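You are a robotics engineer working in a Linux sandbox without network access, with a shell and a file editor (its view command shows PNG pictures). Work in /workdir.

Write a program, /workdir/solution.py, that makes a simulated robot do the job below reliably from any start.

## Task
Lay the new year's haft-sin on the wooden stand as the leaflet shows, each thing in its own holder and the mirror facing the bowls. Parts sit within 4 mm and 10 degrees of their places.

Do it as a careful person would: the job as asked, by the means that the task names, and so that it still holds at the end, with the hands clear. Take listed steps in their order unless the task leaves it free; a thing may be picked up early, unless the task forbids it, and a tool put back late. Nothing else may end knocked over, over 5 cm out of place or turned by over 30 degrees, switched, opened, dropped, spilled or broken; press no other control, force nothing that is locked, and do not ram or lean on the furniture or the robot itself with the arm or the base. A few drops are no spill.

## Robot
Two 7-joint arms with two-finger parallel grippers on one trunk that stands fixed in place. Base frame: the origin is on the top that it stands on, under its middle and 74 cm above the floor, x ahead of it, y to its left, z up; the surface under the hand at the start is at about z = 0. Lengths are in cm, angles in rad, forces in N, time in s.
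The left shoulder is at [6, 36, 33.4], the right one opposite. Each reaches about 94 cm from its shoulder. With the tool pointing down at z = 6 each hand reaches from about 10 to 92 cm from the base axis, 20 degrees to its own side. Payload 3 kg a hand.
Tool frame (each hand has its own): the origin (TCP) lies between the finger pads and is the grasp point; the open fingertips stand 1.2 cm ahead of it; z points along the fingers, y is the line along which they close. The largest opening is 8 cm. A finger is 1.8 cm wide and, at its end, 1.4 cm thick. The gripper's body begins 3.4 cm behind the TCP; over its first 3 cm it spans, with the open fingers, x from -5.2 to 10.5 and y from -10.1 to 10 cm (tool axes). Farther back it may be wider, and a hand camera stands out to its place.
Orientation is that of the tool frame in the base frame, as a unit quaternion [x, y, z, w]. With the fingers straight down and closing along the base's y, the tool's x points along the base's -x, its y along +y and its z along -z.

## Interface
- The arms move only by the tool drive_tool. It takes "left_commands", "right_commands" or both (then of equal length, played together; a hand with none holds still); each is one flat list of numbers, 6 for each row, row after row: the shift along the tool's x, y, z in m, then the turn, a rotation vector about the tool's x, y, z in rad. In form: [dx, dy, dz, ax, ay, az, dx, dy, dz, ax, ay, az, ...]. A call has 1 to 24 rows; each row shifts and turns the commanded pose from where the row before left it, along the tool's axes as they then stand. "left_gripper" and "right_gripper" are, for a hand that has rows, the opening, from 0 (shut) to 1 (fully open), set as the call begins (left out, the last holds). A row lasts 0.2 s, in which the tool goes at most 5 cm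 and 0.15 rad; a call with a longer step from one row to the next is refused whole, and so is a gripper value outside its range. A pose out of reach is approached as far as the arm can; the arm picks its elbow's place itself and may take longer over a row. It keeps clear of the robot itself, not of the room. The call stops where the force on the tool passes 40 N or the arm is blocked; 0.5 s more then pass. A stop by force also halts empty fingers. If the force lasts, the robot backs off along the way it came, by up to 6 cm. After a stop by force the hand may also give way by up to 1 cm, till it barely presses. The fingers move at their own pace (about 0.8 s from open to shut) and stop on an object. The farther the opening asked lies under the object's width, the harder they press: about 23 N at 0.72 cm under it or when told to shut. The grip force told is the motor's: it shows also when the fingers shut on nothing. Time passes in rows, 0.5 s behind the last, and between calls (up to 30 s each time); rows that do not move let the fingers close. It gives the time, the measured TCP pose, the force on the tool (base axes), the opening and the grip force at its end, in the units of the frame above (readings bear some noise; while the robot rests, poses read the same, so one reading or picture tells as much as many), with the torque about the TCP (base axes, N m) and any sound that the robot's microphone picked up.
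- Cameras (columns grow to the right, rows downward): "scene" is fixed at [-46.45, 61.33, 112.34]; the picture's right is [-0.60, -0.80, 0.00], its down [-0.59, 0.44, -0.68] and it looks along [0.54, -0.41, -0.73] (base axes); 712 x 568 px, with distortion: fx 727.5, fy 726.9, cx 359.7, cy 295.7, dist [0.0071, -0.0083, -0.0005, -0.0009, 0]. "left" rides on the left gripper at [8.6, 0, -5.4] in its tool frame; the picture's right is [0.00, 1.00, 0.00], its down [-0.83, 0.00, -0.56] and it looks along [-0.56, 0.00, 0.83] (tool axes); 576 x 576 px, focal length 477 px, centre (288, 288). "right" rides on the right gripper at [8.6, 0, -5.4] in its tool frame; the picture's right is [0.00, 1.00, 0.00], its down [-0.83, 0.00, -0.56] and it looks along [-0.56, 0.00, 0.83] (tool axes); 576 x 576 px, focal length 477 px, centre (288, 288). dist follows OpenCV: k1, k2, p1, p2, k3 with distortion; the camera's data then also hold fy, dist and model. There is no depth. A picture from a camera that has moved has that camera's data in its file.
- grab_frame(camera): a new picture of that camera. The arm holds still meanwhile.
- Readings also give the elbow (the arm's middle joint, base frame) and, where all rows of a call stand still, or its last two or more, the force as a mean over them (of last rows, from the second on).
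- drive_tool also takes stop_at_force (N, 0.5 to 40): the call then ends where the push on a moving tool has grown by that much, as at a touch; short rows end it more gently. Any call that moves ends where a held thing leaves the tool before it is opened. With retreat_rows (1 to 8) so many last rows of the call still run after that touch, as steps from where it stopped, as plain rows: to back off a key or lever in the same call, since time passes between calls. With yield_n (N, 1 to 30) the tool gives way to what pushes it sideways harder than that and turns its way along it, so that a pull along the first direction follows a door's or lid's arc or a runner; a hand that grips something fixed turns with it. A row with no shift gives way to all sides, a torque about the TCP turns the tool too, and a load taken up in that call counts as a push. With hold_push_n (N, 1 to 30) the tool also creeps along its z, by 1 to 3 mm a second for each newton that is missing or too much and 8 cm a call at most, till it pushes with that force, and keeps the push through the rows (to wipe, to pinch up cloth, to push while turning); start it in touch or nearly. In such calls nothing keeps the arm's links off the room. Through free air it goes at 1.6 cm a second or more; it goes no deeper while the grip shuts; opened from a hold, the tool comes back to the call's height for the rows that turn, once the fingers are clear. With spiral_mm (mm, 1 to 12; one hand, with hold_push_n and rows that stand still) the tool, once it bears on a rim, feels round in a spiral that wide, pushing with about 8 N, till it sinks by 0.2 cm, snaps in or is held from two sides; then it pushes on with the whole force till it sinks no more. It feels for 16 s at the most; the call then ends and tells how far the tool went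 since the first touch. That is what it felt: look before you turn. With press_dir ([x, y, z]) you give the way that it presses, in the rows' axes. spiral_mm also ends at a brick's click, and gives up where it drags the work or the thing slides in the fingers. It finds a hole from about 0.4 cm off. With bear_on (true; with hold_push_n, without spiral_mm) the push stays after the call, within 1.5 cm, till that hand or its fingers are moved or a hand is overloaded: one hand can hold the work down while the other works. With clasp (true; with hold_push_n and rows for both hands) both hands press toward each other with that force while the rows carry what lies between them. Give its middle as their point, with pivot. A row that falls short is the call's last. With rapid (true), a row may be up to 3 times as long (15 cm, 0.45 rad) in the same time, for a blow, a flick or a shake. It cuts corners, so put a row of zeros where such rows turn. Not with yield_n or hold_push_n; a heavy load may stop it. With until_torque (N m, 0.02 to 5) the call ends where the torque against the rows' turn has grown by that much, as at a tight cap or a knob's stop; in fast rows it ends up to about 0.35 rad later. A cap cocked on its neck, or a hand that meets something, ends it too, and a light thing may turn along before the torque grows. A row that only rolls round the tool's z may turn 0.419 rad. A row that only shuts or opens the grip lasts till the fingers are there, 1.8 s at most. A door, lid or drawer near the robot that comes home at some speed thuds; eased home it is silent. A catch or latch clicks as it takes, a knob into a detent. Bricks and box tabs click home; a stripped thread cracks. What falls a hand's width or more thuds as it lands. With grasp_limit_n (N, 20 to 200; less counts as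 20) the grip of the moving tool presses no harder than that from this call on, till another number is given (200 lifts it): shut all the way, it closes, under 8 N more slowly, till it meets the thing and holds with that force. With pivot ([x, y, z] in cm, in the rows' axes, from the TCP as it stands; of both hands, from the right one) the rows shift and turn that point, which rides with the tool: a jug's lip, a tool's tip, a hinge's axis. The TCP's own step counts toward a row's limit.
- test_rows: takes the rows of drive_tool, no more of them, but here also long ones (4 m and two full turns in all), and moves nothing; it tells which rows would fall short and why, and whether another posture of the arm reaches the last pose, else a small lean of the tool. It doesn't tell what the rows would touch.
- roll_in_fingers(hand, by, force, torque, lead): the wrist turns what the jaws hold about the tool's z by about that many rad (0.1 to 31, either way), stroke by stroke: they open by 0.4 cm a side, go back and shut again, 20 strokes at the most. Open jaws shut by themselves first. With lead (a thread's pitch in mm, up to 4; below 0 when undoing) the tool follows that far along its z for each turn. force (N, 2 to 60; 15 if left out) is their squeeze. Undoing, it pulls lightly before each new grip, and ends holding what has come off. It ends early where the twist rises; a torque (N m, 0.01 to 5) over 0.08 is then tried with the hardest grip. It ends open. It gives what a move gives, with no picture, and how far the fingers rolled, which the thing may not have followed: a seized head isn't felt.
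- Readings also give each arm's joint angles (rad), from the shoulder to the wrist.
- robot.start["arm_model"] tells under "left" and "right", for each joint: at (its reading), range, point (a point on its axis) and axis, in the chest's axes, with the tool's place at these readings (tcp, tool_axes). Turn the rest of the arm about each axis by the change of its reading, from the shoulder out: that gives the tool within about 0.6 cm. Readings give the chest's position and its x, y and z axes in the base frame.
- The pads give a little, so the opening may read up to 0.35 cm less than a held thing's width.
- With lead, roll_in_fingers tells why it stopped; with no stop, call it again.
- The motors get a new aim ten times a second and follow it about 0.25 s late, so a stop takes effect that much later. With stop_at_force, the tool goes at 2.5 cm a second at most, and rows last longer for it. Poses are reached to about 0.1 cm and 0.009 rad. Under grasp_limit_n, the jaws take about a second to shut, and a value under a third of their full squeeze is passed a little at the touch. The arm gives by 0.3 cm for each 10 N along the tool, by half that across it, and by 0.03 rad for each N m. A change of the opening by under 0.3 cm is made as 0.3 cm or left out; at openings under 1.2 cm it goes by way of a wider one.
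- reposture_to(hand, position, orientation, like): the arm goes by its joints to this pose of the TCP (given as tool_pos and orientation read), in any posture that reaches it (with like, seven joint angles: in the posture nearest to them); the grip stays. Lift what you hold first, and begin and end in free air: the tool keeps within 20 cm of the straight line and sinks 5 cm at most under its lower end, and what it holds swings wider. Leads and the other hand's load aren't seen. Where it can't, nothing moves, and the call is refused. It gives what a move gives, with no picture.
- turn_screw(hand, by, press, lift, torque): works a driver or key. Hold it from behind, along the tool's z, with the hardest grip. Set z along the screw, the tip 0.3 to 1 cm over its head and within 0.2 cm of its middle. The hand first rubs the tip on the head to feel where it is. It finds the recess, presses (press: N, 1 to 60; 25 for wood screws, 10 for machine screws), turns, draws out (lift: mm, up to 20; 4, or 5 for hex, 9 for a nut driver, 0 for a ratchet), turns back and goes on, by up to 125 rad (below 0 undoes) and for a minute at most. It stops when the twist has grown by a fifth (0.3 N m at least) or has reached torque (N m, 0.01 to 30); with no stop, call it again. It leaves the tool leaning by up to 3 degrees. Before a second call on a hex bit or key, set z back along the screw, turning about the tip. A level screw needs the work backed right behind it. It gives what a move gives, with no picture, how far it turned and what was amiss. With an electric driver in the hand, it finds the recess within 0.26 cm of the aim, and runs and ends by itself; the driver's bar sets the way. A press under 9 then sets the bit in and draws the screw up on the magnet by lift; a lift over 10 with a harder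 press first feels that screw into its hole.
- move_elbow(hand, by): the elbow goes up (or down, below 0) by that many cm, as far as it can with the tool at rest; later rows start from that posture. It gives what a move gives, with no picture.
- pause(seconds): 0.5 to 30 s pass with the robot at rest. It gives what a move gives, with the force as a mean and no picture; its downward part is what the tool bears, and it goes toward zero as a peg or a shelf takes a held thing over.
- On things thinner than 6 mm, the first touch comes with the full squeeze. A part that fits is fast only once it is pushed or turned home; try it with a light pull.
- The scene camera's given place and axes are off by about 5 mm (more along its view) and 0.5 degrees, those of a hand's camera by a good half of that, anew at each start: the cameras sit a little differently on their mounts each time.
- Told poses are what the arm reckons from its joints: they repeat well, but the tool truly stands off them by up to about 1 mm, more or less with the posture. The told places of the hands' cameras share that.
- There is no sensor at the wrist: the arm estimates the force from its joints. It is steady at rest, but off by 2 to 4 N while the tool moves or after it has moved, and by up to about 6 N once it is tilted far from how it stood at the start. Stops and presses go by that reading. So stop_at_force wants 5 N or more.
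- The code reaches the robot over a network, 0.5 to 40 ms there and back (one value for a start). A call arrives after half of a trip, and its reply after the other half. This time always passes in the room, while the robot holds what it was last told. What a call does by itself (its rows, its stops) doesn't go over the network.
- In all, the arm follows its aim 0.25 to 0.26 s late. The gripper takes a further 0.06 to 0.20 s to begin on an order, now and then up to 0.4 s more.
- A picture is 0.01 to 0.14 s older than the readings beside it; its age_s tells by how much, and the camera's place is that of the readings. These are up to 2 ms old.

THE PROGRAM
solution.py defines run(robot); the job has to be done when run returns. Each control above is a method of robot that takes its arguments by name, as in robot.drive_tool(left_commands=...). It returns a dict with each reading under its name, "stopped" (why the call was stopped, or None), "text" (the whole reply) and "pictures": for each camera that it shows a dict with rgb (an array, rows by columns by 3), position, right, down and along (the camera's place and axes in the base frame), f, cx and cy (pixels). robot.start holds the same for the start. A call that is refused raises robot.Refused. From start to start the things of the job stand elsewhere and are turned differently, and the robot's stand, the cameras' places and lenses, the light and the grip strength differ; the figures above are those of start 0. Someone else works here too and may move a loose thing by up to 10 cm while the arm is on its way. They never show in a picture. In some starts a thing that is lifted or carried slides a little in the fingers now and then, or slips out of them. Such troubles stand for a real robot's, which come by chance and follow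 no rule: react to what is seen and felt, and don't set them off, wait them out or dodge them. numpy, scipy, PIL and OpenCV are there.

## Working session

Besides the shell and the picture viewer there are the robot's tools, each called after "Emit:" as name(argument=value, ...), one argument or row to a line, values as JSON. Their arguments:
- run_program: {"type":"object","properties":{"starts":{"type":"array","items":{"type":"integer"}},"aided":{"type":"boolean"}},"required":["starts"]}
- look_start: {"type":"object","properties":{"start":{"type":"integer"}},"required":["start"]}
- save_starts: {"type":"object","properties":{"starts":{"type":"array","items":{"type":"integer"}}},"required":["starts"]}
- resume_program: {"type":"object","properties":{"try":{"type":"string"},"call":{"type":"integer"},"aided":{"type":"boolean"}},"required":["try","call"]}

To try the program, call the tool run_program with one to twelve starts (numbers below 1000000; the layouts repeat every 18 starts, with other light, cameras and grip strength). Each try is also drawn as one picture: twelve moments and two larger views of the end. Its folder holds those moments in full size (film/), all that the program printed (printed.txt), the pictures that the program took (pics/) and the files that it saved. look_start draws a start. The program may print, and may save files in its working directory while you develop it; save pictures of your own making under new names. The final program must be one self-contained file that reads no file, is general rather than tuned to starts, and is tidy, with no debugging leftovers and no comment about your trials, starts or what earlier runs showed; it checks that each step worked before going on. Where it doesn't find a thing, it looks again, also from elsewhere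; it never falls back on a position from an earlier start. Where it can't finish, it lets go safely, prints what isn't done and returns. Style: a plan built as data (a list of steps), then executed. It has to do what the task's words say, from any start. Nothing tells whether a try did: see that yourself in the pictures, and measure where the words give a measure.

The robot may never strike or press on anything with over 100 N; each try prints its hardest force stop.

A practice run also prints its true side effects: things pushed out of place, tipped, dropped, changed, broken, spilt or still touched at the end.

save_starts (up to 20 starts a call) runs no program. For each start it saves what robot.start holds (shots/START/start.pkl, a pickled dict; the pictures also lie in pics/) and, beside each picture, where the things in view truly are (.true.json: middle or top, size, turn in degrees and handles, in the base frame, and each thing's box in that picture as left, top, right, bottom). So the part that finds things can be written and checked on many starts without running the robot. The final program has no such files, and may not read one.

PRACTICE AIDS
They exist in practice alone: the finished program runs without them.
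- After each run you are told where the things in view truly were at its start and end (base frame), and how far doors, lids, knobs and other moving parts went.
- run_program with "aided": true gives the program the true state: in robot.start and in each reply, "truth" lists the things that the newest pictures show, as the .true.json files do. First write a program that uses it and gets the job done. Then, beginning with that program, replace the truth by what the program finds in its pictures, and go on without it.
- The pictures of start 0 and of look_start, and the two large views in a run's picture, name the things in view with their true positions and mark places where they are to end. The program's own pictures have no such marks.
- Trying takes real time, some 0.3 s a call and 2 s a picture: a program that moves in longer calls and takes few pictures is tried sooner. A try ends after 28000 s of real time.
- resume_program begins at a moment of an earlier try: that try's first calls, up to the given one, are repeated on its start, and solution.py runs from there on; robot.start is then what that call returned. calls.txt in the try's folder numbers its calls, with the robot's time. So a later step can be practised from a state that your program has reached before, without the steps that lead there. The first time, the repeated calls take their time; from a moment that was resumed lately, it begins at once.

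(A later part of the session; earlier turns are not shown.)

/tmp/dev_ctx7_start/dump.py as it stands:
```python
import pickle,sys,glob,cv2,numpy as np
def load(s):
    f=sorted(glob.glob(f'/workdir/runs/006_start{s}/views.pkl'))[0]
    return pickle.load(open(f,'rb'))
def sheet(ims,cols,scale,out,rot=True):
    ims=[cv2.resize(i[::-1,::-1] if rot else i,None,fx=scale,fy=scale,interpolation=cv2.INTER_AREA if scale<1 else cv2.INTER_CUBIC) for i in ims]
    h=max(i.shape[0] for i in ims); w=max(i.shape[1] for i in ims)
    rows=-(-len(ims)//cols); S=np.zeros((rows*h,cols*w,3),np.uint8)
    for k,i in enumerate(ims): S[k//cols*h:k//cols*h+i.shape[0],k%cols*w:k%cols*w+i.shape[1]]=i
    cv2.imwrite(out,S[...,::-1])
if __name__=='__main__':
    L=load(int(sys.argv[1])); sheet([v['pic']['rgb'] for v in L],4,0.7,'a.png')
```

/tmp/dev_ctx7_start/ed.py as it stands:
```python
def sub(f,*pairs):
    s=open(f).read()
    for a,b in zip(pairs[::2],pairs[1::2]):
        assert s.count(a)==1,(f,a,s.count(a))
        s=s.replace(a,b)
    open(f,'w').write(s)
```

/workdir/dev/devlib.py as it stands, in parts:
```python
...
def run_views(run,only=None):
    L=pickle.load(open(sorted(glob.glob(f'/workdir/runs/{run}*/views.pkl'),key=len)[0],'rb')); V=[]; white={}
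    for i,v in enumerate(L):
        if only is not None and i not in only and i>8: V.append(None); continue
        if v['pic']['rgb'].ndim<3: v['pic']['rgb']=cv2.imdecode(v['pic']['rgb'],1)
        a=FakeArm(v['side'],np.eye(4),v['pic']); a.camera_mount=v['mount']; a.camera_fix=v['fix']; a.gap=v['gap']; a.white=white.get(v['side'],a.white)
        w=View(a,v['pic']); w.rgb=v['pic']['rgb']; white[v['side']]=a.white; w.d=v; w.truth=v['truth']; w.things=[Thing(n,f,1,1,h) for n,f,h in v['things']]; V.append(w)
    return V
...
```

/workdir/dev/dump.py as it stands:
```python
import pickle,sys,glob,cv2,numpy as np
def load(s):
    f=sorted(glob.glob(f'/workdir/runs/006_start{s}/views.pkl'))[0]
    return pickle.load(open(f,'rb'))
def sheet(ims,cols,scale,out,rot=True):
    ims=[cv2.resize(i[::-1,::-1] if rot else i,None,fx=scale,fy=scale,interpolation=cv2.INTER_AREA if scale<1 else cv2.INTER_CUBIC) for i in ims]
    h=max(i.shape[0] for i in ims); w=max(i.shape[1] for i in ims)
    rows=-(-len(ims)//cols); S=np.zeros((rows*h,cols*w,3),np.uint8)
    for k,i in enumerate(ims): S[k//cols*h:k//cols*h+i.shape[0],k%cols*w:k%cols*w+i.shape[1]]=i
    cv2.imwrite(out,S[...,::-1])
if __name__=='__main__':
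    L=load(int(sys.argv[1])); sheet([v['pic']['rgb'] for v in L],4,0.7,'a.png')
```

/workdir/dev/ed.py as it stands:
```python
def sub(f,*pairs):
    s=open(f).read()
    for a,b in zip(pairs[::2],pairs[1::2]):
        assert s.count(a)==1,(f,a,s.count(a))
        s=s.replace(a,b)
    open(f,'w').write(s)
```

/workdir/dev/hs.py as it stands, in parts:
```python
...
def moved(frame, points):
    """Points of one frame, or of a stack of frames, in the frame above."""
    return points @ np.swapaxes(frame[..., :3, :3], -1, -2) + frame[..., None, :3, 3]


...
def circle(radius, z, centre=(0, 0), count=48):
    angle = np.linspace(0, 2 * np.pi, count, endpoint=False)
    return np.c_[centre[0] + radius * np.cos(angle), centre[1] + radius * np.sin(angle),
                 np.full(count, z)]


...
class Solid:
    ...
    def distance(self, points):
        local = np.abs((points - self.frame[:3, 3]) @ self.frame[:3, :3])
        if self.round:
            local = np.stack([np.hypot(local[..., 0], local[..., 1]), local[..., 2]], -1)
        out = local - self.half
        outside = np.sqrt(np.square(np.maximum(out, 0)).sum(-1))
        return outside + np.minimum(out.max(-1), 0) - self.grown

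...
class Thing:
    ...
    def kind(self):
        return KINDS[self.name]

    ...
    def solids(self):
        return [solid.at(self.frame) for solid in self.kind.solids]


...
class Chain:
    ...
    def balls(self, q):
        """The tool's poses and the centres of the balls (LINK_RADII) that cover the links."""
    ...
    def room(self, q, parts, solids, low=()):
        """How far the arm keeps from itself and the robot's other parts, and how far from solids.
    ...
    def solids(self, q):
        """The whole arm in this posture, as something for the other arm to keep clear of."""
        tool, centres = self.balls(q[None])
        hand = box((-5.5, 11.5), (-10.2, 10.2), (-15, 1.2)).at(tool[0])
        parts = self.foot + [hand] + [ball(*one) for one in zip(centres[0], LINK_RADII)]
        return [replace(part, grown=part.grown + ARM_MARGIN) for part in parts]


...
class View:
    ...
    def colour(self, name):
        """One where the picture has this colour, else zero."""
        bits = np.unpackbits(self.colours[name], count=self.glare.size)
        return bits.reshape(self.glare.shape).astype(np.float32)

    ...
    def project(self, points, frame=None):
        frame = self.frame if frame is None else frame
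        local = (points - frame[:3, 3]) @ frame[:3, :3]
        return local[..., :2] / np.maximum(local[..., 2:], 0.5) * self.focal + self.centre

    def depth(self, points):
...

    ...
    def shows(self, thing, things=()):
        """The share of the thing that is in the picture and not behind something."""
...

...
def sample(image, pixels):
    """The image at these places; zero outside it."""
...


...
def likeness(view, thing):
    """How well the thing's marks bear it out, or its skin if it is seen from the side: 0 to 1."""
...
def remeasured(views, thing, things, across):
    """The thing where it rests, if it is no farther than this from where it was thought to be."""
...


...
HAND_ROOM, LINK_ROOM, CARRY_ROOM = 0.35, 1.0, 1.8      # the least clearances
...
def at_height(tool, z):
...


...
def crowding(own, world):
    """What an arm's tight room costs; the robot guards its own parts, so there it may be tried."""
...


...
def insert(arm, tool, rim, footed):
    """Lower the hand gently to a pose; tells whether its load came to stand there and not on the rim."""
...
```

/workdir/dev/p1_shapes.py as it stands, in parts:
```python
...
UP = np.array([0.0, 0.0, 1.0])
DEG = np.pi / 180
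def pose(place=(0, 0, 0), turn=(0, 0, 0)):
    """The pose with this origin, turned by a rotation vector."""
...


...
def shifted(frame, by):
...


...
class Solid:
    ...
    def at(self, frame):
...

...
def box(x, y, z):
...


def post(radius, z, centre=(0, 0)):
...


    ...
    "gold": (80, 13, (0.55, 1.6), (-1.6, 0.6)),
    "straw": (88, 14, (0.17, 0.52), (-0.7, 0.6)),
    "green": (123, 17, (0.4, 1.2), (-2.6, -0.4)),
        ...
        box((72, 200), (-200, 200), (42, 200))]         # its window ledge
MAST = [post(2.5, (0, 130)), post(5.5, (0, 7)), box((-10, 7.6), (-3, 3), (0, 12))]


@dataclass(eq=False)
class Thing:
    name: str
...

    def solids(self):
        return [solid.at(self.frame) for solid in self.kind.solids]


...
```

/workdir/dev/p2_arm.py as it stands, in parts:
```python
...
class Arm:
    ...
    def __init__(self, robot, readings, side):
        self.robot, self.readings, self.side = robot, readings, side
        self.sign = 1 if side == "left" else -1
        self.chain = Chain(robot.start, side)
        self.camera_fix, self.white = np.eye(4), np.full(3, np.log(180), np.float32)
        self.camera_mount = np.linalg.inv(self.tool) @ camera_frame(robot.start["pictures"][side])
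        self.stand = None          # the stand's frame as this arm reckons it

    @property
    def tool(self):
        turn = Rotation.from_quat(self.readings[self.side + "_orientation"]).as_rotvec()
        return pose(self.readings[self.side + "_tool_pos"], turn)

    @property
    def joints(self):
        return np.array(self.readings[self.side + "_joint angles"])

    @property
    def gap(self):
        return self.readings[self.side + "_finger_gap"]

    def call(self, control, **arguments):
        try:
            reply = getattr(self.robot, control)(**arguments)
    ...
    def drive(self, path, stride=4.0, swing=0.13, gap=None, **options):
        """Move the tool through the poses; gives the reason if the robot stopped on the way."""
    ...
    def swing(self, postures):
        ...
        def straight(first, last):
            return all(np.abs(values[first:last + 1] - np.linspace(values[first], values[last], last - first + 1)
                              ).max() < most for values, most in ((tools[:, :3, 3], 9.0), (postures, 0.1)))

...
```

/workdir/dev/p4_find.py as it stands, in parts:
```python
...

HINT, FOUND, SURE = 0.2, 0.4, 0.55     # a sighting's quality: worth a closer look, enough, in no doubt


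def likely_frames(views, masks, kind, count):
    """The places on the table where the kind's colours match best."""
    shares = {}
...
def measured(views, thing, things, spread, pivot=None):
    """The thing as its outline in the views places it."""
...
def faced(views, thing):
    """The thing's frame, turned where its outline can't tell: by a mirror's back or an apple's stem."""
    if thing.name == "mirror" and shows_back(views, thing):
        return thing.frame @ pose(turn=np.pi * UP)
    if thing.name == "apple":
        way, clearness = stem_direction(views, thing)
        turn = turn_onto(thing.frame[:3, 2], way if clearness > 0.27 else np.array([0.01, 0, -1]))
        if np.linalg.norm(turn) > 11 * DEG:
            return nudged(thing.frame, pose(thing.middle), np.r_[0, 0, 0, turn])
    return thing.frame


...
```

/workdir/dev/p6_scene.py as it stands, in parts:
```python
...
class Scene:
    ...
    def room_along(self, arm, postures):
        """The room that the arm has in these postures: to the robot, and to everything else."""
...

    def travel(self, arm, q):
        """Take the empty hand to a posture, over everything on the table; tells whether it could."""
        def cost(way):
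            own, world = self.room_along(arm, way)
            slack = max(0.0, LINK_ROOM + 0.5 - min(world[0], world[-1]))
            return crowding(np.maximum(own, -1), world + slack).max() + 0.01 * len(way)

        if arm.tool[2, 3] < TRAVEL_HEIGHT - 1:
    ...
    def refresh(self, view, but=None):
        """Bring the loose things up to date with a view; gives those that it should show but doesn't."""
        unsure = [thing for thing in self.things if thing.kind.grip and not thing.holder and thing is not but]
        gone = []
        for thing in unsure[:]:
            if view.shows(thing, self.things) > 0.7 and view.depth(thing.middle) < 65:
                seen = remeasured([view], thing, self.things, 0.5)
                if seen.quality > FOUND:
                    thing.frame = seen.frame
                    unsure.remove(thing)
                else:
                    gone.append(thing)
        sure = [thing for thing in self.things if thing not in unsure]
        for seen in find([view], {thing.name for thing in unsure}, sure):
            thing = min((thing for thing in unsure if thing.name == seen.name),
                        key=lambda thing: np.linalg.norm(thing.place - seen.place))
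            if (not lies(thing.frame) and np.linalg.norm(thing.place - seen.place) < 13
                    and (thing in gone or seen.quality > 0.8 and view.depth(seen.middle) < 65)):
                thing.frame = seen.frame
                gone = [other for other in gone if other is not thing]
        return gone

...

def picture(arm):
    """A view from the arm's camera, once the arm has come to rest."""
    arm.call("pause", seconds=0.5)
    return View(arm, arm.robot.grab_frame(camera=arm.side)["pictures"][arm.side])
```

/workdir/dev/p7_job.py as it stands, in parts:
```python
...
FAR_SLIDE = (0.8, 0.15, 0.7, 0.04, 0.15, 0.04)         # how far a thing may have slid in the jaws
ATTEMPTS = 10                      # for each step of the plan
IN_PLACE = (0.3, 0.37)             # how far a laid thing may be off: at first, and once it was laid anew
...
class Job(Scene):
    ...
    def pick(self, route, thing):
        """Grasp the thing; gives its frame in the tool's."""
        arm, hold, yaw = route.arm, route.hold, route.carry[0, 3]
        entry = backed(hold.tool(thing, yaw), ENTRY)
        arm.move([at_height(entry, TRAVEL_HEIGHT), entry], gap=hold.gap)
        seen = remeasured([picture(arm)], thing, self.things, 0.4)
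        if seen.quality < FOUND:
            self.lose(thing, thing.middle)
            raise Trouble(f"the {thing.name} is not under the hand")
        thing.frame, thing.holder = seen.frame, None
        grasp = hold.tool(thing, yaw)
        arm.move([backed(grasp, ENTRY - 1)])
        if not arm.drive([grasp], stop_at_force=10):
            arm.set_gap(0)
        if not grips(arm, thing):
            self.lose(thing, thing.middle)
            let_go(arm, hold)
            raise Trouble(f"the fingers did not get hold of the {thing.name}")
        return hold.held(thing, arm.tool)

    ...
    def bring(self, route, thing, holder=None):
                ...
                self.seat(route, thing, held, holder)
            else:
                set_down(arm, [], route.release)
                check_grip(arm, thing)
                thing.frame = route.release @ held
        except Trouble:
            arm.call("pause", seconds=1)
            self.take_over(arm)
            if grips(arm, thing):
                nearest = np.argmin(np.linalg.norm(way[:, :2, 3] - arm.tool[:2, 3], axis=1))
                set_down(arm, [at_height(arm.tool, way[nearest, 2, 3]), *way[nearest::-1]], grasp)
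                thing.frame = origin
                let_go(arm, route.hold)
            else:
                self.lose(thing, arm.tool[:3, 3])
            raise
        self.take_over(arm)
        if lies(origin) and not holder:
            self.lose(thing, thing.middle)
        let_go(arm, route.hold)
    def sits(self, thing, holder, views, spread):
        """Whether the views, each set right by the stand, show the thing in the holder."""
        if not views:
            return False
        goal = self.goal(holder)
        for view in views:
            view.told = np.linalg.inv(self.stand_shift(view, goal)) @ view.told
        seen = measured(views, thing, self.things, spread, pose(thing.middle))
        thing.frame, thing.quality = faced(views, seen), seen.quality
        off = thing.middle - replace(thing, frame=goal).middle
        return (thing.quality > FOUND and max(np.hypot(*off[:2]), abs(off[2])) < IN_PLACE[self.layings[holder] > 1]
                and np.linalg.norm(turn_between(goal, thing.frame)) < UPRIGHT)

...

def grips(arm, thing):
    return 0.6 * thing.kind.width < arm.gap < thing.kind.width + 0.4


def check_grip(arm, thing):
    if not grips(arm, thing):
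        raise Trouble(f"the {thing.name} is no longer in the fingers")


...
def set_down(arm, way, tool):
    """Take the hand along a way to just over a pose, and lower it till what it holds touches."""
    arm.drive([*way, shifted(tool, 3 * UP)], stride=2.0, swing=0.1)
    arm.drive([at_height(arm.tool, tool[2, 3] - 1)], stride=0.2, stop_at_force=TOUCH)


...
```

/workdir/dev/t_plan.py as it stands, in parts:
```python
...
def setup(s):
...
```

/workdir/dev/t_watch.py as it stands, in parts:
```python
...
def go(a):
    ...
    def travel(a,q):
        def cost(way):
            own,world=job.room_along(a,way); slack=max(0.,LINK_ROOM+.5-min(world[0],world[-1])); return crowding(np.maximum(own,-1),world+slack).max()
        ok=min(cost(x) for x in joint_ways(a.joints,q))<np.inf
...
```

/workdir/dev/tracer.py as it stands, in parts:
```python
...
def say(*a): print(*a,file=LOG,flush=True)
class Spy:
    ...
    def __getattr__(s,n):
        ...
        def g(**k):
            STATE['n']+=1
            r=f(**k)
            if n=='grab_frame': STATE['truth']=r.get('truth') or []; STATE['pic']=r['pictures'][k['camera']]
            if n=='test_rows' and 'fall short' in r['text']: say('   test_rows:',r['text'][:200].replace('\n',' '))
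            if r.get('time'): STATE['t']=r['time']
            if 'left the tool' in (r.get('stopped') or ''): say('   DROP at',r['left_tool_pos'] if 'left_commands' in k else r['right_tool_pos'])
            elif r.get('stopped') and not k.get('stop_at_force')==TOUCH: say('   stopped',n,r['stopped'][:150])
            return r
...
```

```bash
cd /workdir/dev; export OMP_NUM_THREADS=1 OPENBLAS_NUM_THREADS=1; cat > /tmp/v.py <<'E'
import cv2,numpy as np
ims=[cv2.imread(f'/workdir/runs/{r}/peek_scene.png') for r in('028_start1','029_start16')]
cv2.imwrite('/workdir/dev/a.png',cv2.resize(np.hstack(ims),None,fx=1.3,fy=1.3,interpolation=cv2.INTER_CUBIC))
E
python3 /tmp/v.py; cat > /tmp/t.py <<'E'
import sys; sys.path.insert(0,'/workdir/dev')
from t_plan import *
arms,things=setup(1); L,Rr=arms
ql=np.array([1.323, -0.422, 0.138, 2.241, -0.307, 1.264, 1.984]); qr=np.array([0.864, -0.12, -0.234, 2.583, -0.047, 0.675, -0.915])
print('room to mast',L.chain.room(ql[None],MAST,[]),'to right',L.chain.room(ql[None],Rr.chain.solids(qr),[]))
tool,c=L.chain.balls(ql[None]); H=moved(tool[0],HAND_BODY); S=Rr.chain.solids(qr)
d=np.array([s.distance(H) for s in S]); i,j=np.unravel_index(d.argmin(),d.shape); print(d.min()+ARM_MARGIN,i-4,HAND_BODY[j],H[j])
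d=np.array([s.distance(c[0])-LINK_RADII for s in S]); i,j=np.unravel_index(d.argmin(),d.shape); print(d.min()+ARM_MARGIN,i-4,j,c[0][j])
d=np.array([s.distance(H) for s in MAST]); i,j=np.unravel_index(d.argmin(),d.shape); print('mast hand',d.min(),i,HAND_BODY[j],H[j])
d=np.array([s.distance(c[0])-LINK_RADII for s in MAST]); i,j=np.unravel_index(d.argmin(),d.shape); print('mast link',d.min(),i,j,c[0][j])
print(c[0]); print(Rr.chain.balls(qr[None])[1][0])
E
python3 /tmp/t.py
```

```text
room to mast (array([-5.89]), array([6.])) to right (array([-1.85]), array([6.]))
-0.4686178612183194 9 [ -1.9 -10.   -5.7] [ 19.49 -15.2   52.56]
7.898757770199367 9 13 [10.63 -6.82 58.99]
mast hand 2.1433734297553606 0 [  3.    9.  -14.5] [ 4.64 -0.05 56.06]
mast link -5.888784707417612 0 11 [ 1.85  1.85 61.59]
[[12.79 37.73 33.41]
 [-0.79 34.29 33.41]
 [ 4.89 40.4  43.5 ]
 [ 4.26 42.91 49.27]
 [ 3.62 45.42 55.04]
 [ 9.   41.73 65.9 ]
 [-1.9  40.39 65.28]
 [ 4.46 30.91 71.47]
 [ 5.51 23.23 69.48]
 [ 1.62 17.28 66.26]
 [-1.21 10.4  63.14]
 [ 1.85  1.85 61.59]
 [ 8.41  2.12 64.01]
 [10.63 -6.82 58.99]
 [ 8.66 -6.68 64.33]
 [ 7.34 -6.59 67.9 ]]
[[  0.68 -31.44  33.41]
 [ 11.32 -40.54  33.41]
 [  5.14 -37.    44.39]
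 [  4.65 -37.57  50.67]
 [  4.16 -38.15  56.94]
 [  6.93 -29.61  65.9 ]
 [ 13.42 -38.49  65.6 ]
 [ 19.58 -27.11  64.35]
 [ 23.52 -24.02  58.1 ]
 [ 23.37 -17.77  53.42]
 [ 24.33 -11.93  47.95]
 [ 30.   -10.02  40.93]
 [ 34.34 -15.51  40.94]
 [ 41.25 -10.07  35.25]
 [ 41.24 -10.06  40.95]
 [ 41.24 -10.06  44.75]]
```

View /workdir/dev/a.png

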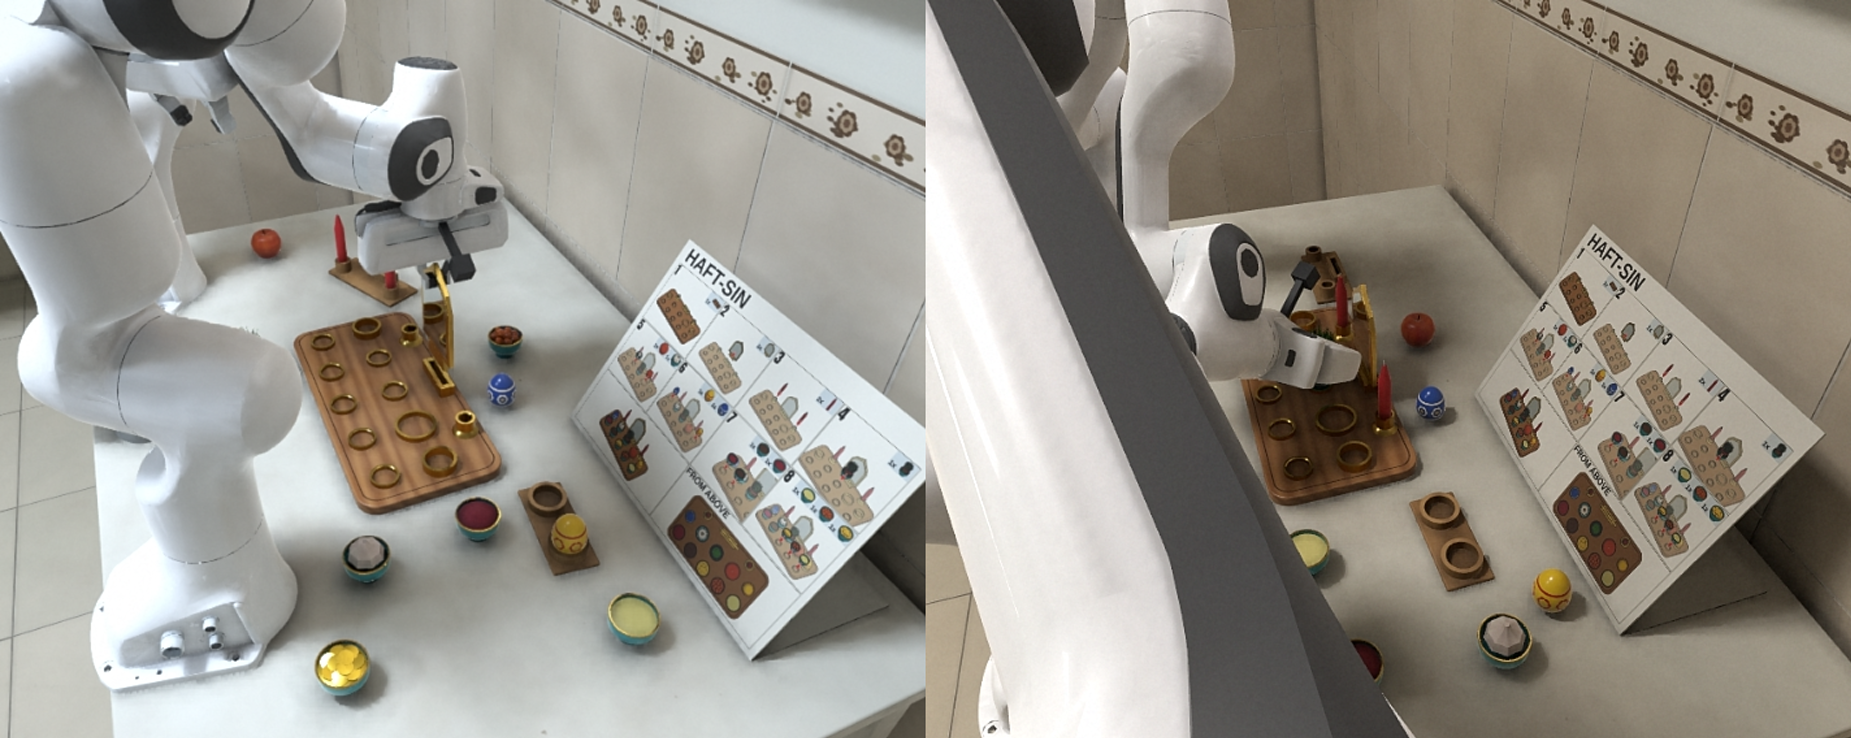

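```bash
cd /workdir/dev; export OMP_NUM_THREADS=1 OPENBLAS_NUM_THREADS=1; cat > /tmp/v.py <<'E'
import cv2,numpy as np,json,glob
ims=[]
for s in (0,1,3,16):
    f=glob.glob(f'/workdir/shots/{s}/pics/*scene.png')[0]; im=cv2.imread(f); j=json.load(open(f[:-4]+'.json'))
    if s==0: print(j)
    R=np.array([j['right'],j['down'],j['along']])
    for z in range(0,131,10):
        p=R@(np.array([0,0,z])-j['position']); u=p[:2]/p[2]*j['f']+(j['cx'],j['cy']); cv2.circle(im,tuple(int(x) for x in u),3,(0,0,255),-1); cv2.putText(im,str(z),(int(u[0])+5,int(u[1])),0,.4,(0,0,255))
    ims.append(cv2.resize(im,(712,568)))
cv2.imwrite('/workdir/dev/a.png',np.vstack([np.hstack(ims[:2]),np.hstack(ims[2:])]))
E
python3 /tmp/v.py
```

```text
{'position': [-46.45, 61.33, 112.34], 'right': [-0.6018, -0.7986, 0.0], 'down': [-0.5865, 0.442, -0.6787], 'along': [0.542, -0.4085, -0.7344], 'f': 727.5, 'cx': 359.7, 'cy': 295.7, 'fy': 726.9, 'dist': [0.0071, -0.0083, -0.0005, -0.0009, 0], 'model': 'radial', 'age_s': 0.11}
```

View /workdir/dev/a.png

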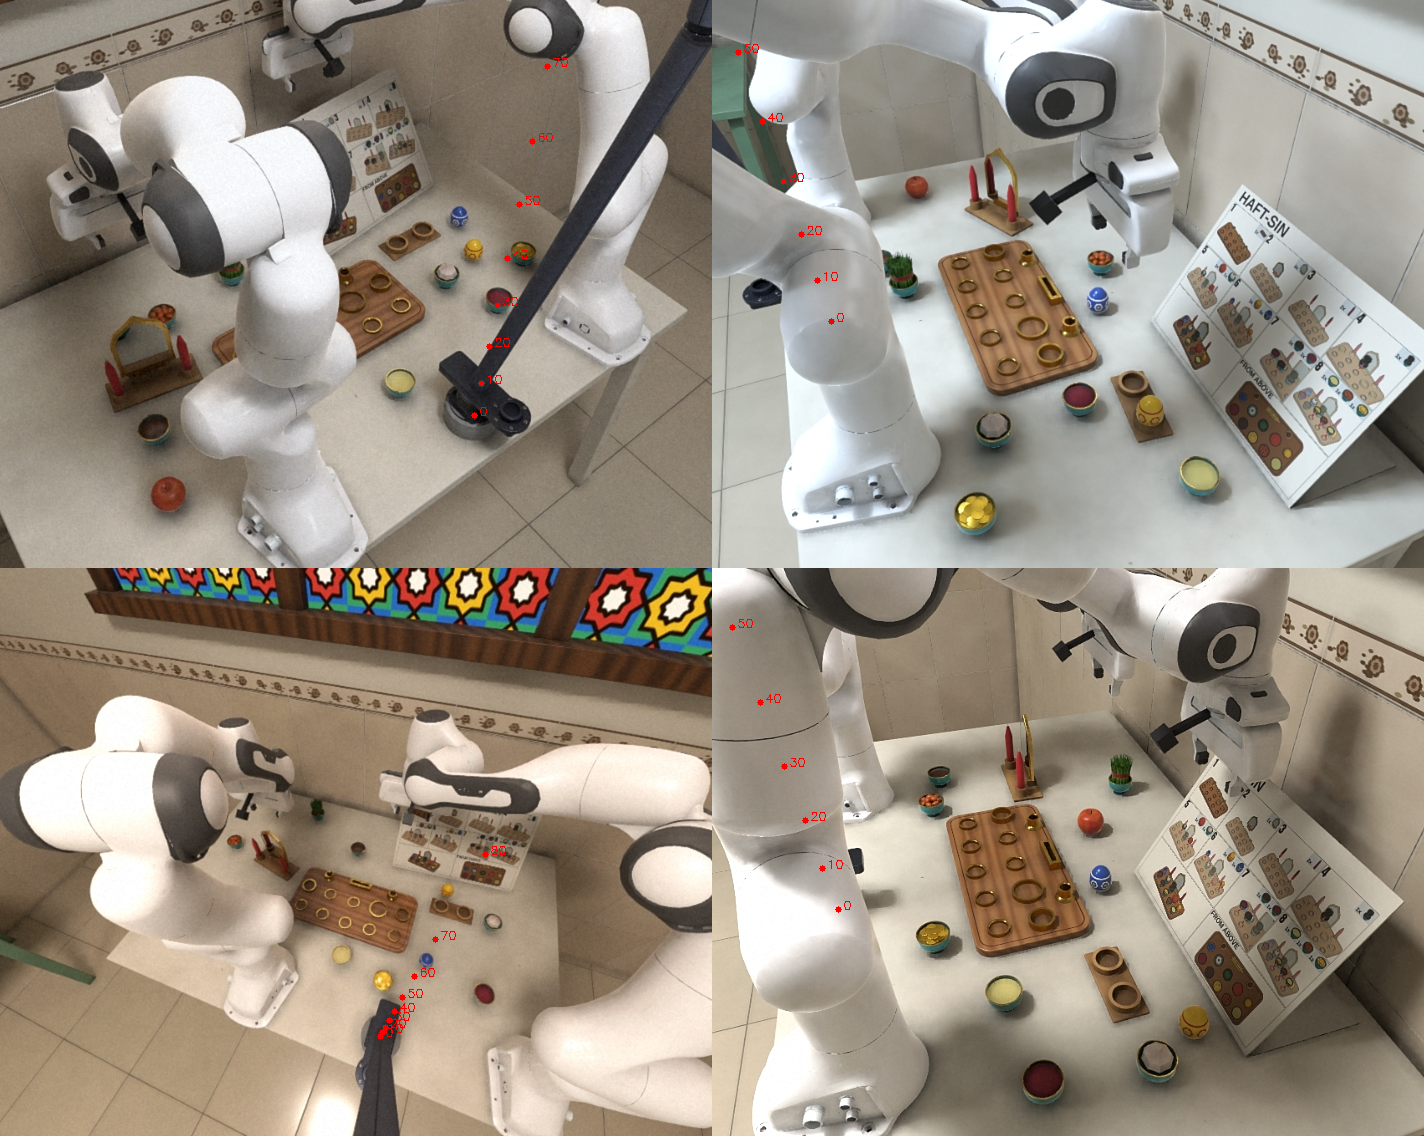

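```bash
cd /workdir/dev; export OMP_NUM_THREADS=1 OPENBLAS_NUM_THREADS=1; cat > /tmp/v.py <<'E'
import cv2,numpy as np,json,glob
ims=[]
j=json.load(open(glob.glob(f'/workdir/shots/0/pics/*scene.json')[0])); R=np.array([j['right'],j['down'],j['along']])
def hit(u):
    d=R.T@np.array([(u[0]-j['cx'])/j['f'],(u[1]-j['cy'])/j['f'],1]); p=np.array(j['position']); return p-d*p[1]/d[1]
A,B=hit((487,378)),hit((697,38)); print(A,B,hit((590,205)))
for s in range(18):
    f=glob.glob(f'/workdir/shots/{s}/pics/*scene.png')[0]; im=cv2.imread(f); j=json.load(open(f[:-4]+'.json')); print(s,j['position'],end='; ')
    R=np.array([j['right'],j['down'],j['along']])
    for t in np.linspace(0,1,9):
        p=R@(A+t*(B-A)-j['position']); u=p[:2]/p[2]*j['f']+(j['cx'],j['cy'])
        if p[2]>1: cv2.circle(im,tuple(int(x) for x in u),4,(0,0,255),-1)
    ims.append(cv2.resize(im,(320,256)))
cv2.imwrite('/workdir/dev/a.png',np.vstack([np.hstack(ims[i:i+6]) for i in (0,6,12)]))
E
python3 /tmp/v.py
```

```text
[-0.86277576  0.         12.48907622] [-15.5838779    0.          79.94921497] [-1.01001486e+01 -7.10542736e-15  5.67139350e+01]
0 [-46.45, 61.33, 112.34]; 1 [10.02, -95.65, 76.51]; 2 [2.0, -1.56, 121.95]; 3 [-8.99, 2.51, 90.02]; 4 [-56.63, 74.46, 46.49]; 5 [-9.88, -20.62, 157.39]; 6 [-5.26, 2.65, 112.13]; 7 [8.19, 93.97, 40.41]; 8 [-9.57, -39.94, 152.55]; 9 [-10.22, 2.21, 88.75]; 10 [8.89, -90.7, 76.95]; 11 [1.86, 6.03, 108.95]; 12 [-11.75, -2.62, 113.28]; 13 [16.58, -75.19, 69.95]; 14 [-13.51, 14.44, 109.69]; 15 [-45.82, -83.57, 111.85]; 16 [19.0, -82.98, 72.01]; 17 [-17.15, -40.8, 145.67]; 
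```

View /workdir/dev/a.png

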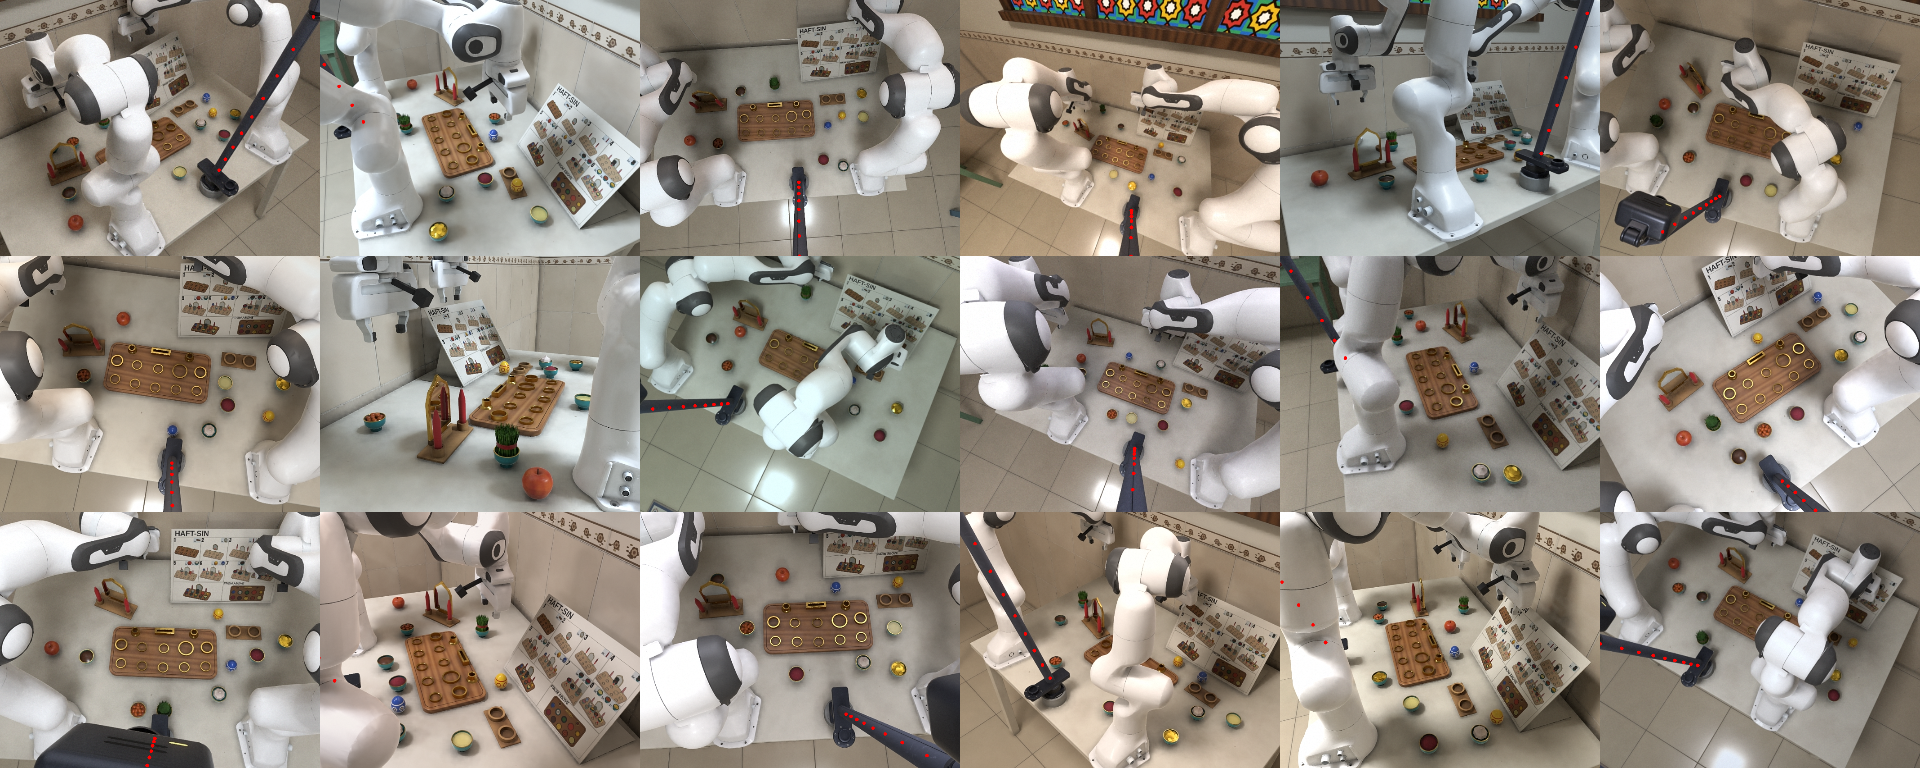

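```bash
cd /workdir/dev; export OMP_NUM_THREADS=1 OPENBLAS_NUM_THREADS=1; cat > /tmp/v.py <<'E'
import sys; sys.path.insert(0,'/workdir/dev')
from devlib import *
ims=[cv2.imread('/workdir/runs/029_start16/peek_left.png')[...,::-1]]
V=run_views('027_start16',[55,56]); ims+=[V[56].rgb]
V=run_views('027_start17',range(60,82))
for i in (65,81):
    v=V[i]; th=[t for t in v.things if t.name=='vinegar'][0]; s=remeasured([v],th,v.things,.5); print(i,v.shows(th,v.things),v.depth(th.middle),s.quality,s.agreed,likeness(v,s),v.d['call'])
    px=v.project(moved(s.frame,s.kind.marks['straw'])); print(sample(v.colour('straw'),px).mean(),sample(v.rgb.astype('f4'),px).mean(0),sample(v.brightness,px).mean(),np.abs(np.diff(sample(v.brightness,px))).mean(),np.exp(v.arm.white))
ims+=[V[65].rgb]
sheet(ims,3,1,'a.png')
E
python3 /tmp/v.py
```

```text
65 1.0 38.23133607678068 0.0 0.9640718562874252 0.0 415
0.0 [71.97 63.88 35.82] -0.8964231 0.023417052 [163.62 156.53 143.21]
81 1.0 38.23666238579923 0.0 0.9341317365269461 0.0 481
0.0 [69.6  61.46 34.31] -0.85826415 0.032981776 [153.18 146.17 133.12]
```

View /workdir/dev/a.png

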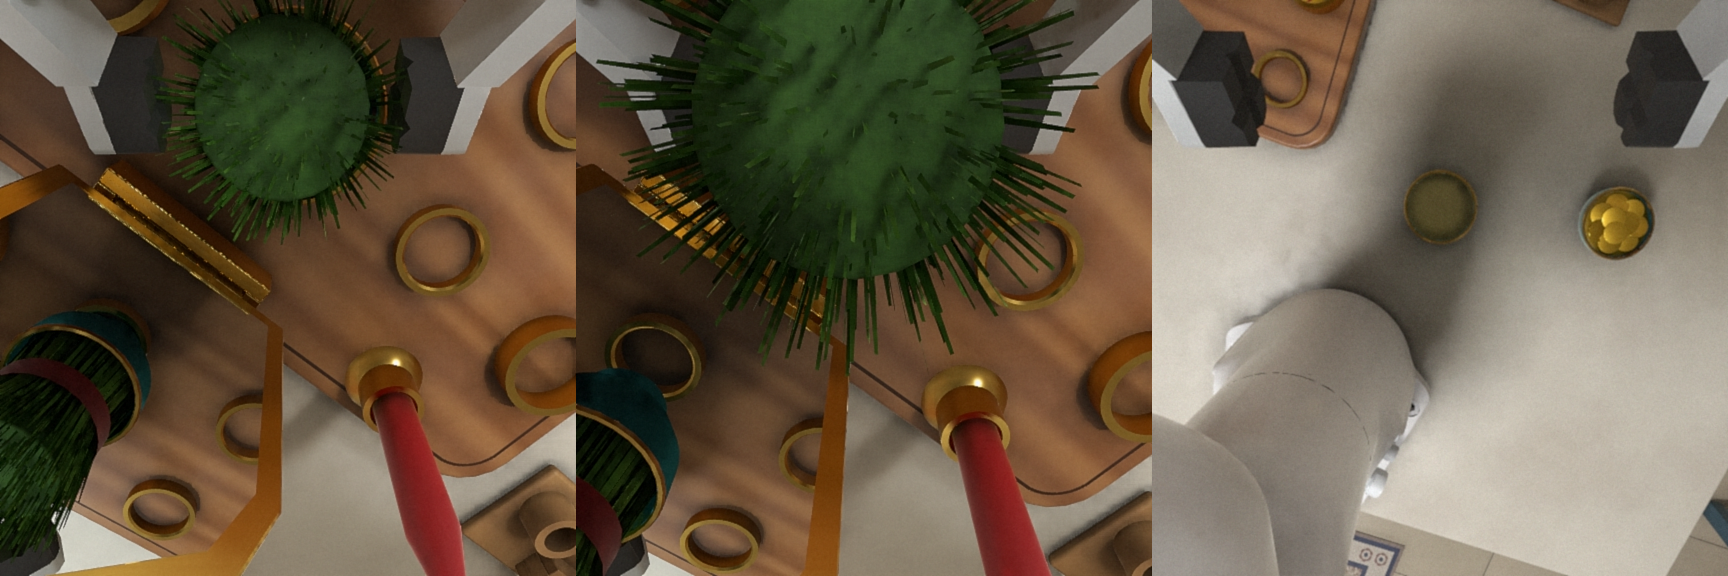

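```bash
cd /workdir/dev; export OMP_NUM_THREADS=1 OPENBLAS_NUM_THREADS=1; mkdir -p bak11; cp p[0-9]_*.py bak11/
grep -h -E "  held|touch miss" ../runs/02[1-7]_*/trace.txt | grep -o "gap [0-9.]*" | awk '{printf "%.1f\n",$2}' | sort -n | uniq -c | tr '\n' ';'
cat > /tmp/e1.py <<'E'
import sys; sys.path.insert(0,'/workdir/dev')
from ed import sub
sub('p1_shapes.py',
'''MAST = [post(2.5, (0, 130)), post(5.5, (0, 7)), box((-10, 7.6), (-3, 3), (0, 12))]
''','''MAST = [post(5.5, (0, 7)), box((-10, 7.6), (-3, 3), (0, 12)),       # the robot's trunk, which leans back
        post(2.5, (0, 90)).at(pose((1.85, 0, 0), (0, -12.3 * DEG, 0))), box((-30, 0), (-12, 12), (85, 110))]
''',
'''"straw": (88, 14, (0.17, 0.52), (-0.7, 0.6)),''','''"straw": (88, 14, (0.17, 0.52), (-1.3, 0.6)),''',
'''    def solids(self):
        return [solid.at(self.frame) for solid in self.kind.solids]
''','''    @property
    def there(self):
        """Whether a look for it where it was showed it; in a shadow its outline alone will do."""
        return self.quality > FOUND or self.agreed > 0.65

    def solids(self):
        return [solid.at(self.frame) for solid in self.kind.solids]
''',
'''@dataclass(eq=False)
class Thing:''','''HINT, FOUND, SURE = 0.2, 0.4, 0.55     # a sighting's quality: worth a closer look, enough, in no doubt


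@dataclass(eq=False)
class Thing:''')
sub('p4_find.py','''HINT, FOUND, SURE = 0.2, 0.4, 0.55     # a sighting's quality: worth a closer look, enough, in no doubt


''','','> 11 * DEG','> 18 * DEG')
sub('p2_arm.py','(postures, 0.1)','(postures, 0.03)')
sub('p6_scene.py','''        def cost(way):
            own, world = self.room_along(arm, way)
            slack = max(0.0, LINK_ROOM + 0.5 - min(world[0], world[-1]))
            return crowding(np.maximum(own, -1), world + slack).max() + 0.01 * len(way)
''','''        def cost(way):
            own, world = (excused(room) for room in self.room_along(arm, way))
            return crowding(own - 1.5, world).max() + 0.01 * len(way)
''',
'''                if seen.quality > FOUND:
                    thing.frame = seen.frame
                    unsure''','''                if seen.there:
                    thing.frame = seen.frame
                    unsure''',
'''def picture(arm):''','''def excused(room):
    """The room along a way, with what its two ends lack made up near them."""
    first, last = LINK_ROOM + 0.5 - room[[0, -1]]
    fading = 0.15 * np.arange(len(room))
    return room + np.maximum(first - fading, last - fading[::-1]).clip(0)


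def picture(arm):''')
sub('p7_job.py','''        if seen.quality < FOUND:
            self.lose''','''        if not seen.there:
            self.lose''',
'''            if grips(arm, thing):
                nearest = np.argmin(np.linalg.norm(way[:, :2, 3] - arm.tool[:2, 3], axis=1))
                set_down(arm, [at_height(arm.tool, way[nearest, 2, 3]), *way[nearest::-1]], grasp)
''','''            if grips(arm, thing, least=0.3):
                nearest = np.argmin(np.linalg.norm(way[:, :2, 3] - arm.tool[:2, 3], axis=1))
                back = shifted(way[nearest::-1], SAG * UP)
                set_down(arm, [at_height(arm.tool, back[0, 2, 3]), *back], grasp)
''',
'''        seen = measured(views, thing, self.things, spread, pose(thing.middle))
        thing.frame, thing.quality = faced(views, seen), seen.quality
        off = thing.middle - replace(thing, frame=goal).middle
        return (thing.quality > FOUND and max''','''        thing.frame, wanted = goal, replace(thing, frame=goal).middle
        seen = measured(views, thing, self.things, spread, pose(wanted))
        thing.frame, thing.quality = faced(views, seen), seen.quality
        off = thing.middle - wanted
        return (seen.there and max''',
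'''def grips(arm, thing):
    return 0.6 * thing.kind.width <''','''def grips(arm, thing, least=0.88):
    return least * thing.kind.width <''',
'is no longer in the fingers")','has slipped in the fingers or out of them")',
'''    arm.drive([*way, shifted(tool, 3 * UP)], stride=2.0, swing=0.1)
''','''    arm.drive([*way, shifted(tool, (SAG + 1) * UP)], stride=2.0, swing=0.1)
''',
'''ATTEMPTS = 10 ''','''SAG = 5.0                          # how much lower it may hang once the jaws have caught it again
ATTEMPTS = 10 ''')
sub('tracer.py',"say('   stopped',n,r['stopped'][:150])","say('   stopped',n,r['stopped'][:75],*([r[x+y] for x in('left','right') for y in('_tool_pos','_joint angles')] if 'limit' in r['stopped'] else []))")
E
python3 /tmp/e1.py; ./build.sh; cat t_post.py mk_post.py
```

```text
     79 0.8;      1 0.9;      1 1.1;      5 1.7;    114 1.8;     18 4.0;     67 4.1;     10 4.2;      6 5.3;    199 5.4;    296 5.5;     10 5.6;from t_plan import *
P=pickle.load(open('post.pkl','rb')); cache={}; bad=0; t0=time.time()
class Fake(Scene):
    def __init__(s,arms,things): s.arms,s.things=arms,things
for s,name,k,way,side,q,things in P:
    if s not in cache: cache[s]=setup(s)[0]
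    arms=cache[s]; arm=arms[side=='right']; sc=Fake(arms,things)
    for a in arms: a.readings[a.side+'_joint angles']=PARKED
    a,b=(PARKED,q) if way=='to' else (q,PARKED)
    arm.readings[side+'_joint angles']=a; arm.readings[side+'_tool_pos']=[0,0,40]; arm.readings[side+'_finger_gap']=8
    arm.swing=lambda w:True
    if not sc.travel(arm,b):
        bad+=1; rooms=[[x.min().round(1) for x in sc.room_along(arm,w)] for w in joint_ways(a,b)[:5]]
        print(s,name,k,way,side,q,np.array(rooms).T.tolist(),np.array(sc.room_along(arm,q[None])).T)
print(bad,len(P),time.time()-t0)
# postures at the ends of routes, with the things as they then stand
from t_plan import *
from multiprocessing import Pool
import copy
def go(s):
    arms,things=setup(s); stand=[t for t in things if t.name=='stand'][0]; out=[]
    for step in PLAN:
        c=[t for t in things if t.name==step['thing'] and not t.holder]
        if not c: continue
        h=HOLDERS[step['holder']]; goal=stand.frame@pose((h.x,h.y,STAND_TOP)); th=min(c,key=lambda t:np.linalg.norm(t.place-goal[:3,3]))
        rs=varied(plan_routes(arms,th,goal,things),3); before=copy.deepcopy(things)
        th.frame=goal; th.holder=step['holder']
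        for k,r in enumerate(rs):
            q=r.arm.chain.follow(r.joints[None],r.path[None])[0][0,-1]
            out+=[(s,th.name,k,'to',r.arm.side,r.joints,before),(s,th.name,k,'from',r.arm.side,q,copy.deepcopy(things))]
    return out
if __name__=='__main__':
    with Pool(2) as p: R=sum(p.map(go,range(18),1),[])
    pickle.dump(R,open('post.pkl','wb')); print(len(R))
```

```bash
cd /workdir/dev; export OMP_NUM_THREADS=1 OPENBLAS_NUM_THREADS=1; time python3 mk_post.py; python3 t_post.py > o1.txt; tail -1 o1.txt; head -20 o1.txt | cut -c1-220
```

```text
1248
0 1248 68.64518809318542
0 1248 68.64518809318542
real	3m26.576s
user	6m28.049s
sys	0m4.948s
```

```bash
cd /workdir/dev; export OMP_NUM_THREADS=1 OPENBLAS_NUM_THREADS=1; python3 - <<'E'
import sys; sys.path.insert(0,'/workdir/dev')
from ed import sub
sub('t_watch.py',"own,world=job.room_along(a,way); slack=max(0.,LINK_ROOM+.5-min(world[0],world[-1])); return crowding(np.maximum(own,-1),world+slack).max()","own,world=(excused(x) for x in job.room_along(a,way)); return crowding(own-1.5,world).max()")
E
time python3 t_watch.py mirror; python3 t_watch.py wheatgrass
```

```text
0 left yaw -90 (az 120 el 37 d 47) (az -120 el 57 d 47) fails 7 4s
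1 right yaw 90 (az -120 el 37 d 47) (az 135 el 38 d 39) fails 9 4s
2 left yaw -90 (az 120 el 37 d 47) (az -120 el 57 d 47) fails 7 4s
3 left yaw -90 (az 120 el 28 d 39) (az -120 el 57 d 47) fails 0 1s
4 left yaw -90 (az 120 el 37 d 47) (az -150 el 28 d 31) fails 6 4s
5 right yaw 90 (az -120 el 37 d 47) (az 135 el 38 d 39) fails 10 5s
6 left yaw -90 (az 120 el 28 d 39) (az 75 el 28 d 31) fails 1 2s
7 left yaw -90 (az 120 el 37 d 47) (az -150 el 28 d 31) fails 10 5s
8 right yaw 90 (az -105 el 28 d 39) (az 135 el 38 d 39) fails 1 2s
9 left yaw -90 (az 120 el 37 d 47) (az -150 el 28 d 31) fails 7 4s
10 left yaw -90 (az -150 el 28 d 31) (az 120 el 47 d 47) fails 5 3s
11 left yaw -90 (az -150 el 28 d 31) (az -120 el 57 d 47) fails 5 3s
12 left yaw -90 (az 120 el 38 d 39) (az -150 el 28 d 31) fails 9 5s
13 left yaw -90 (az 120 el 37 d 47) (az -120 el 57 d 47) fails 7 4s
14 left yaw -90 (az 120 el 37 d 47) (az -120 el 57 d 47) fails 10 5s
15 right yaw 90 (az -120 el 37 d 47) (az 135 el 38 d 39) fails 8 4s
16 right yaw 90 (az 135 el 38 d 39) (az -120 el 38 d 39) fails 9 5s
17 left yaw -90 (az -150 el 28 d 31) (az 120 el 47 d 47) fails 4 3s
0 left yaw -140 (az -85 el 37 d 47) fails 0 1s
1 right yaw 140 (az 85 el 28 d 31) (az 85 el 57 d 39) fails 0 1s
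2 left yaw -140 (az -85 el 28 d 31) (az -85 el 57 d 47) fails 0 1s
3 left yaw -140 (az -85 el 28 d 31) (az -85 el 57 d 47) fails 0 1s
4 left yaw -140 (az -85 el 28 d 31) (az -85 el 57 d 47) fails 0 1s
5 left yaw -144 (az -81 el 28 d 31) (az -81 el 57 d 39) fails 0 1s
6 left yaw -140 (az -85 el 28 d 31) (az -85 el 57 d 47) fails 0 1s
7 left yaw -140 (az -85 el 28 d 31) (az -85 el 57 d 47) fails 0 1s
8 left yaw 140 (az -65 el 27 d 47) (az 85 el 28 d 39) fails 0 1s
9 left yaw -140 (az -85 el 28 d 31) (az -85 el 57 d 47) fails 0 1s
10 right yaw 140 (az 85 el 28 d 31) (az 85 el 57 d 39) fails 0 1s
11 right yaw 132 (az 93 el 28 d 39) (az 93 el 57 d 47) fails 0 1s
12 left yaw -140 (az -85 el 28 d 31) (az -85 el 57 d 39) fails 0 1s
13 left yaw -140 (az -85 el 28 d 31) (az -85 el 57 d 47) fails 0 1s
15 right yaw 140 (az 85 el 28 d 31) (az 85 el 57 d 39) fails 0 1s
16 left yaw -140 (az -85 el 28 d 31) (az -85 el 57 d 39) fails 0 1s
17 right yaw 140 (az 85 el 28 d 31) (az 85 el 57 d 39) fails 0 1s
real	0m37.516s
user	1m12.883s
sys	0m0.201s
```

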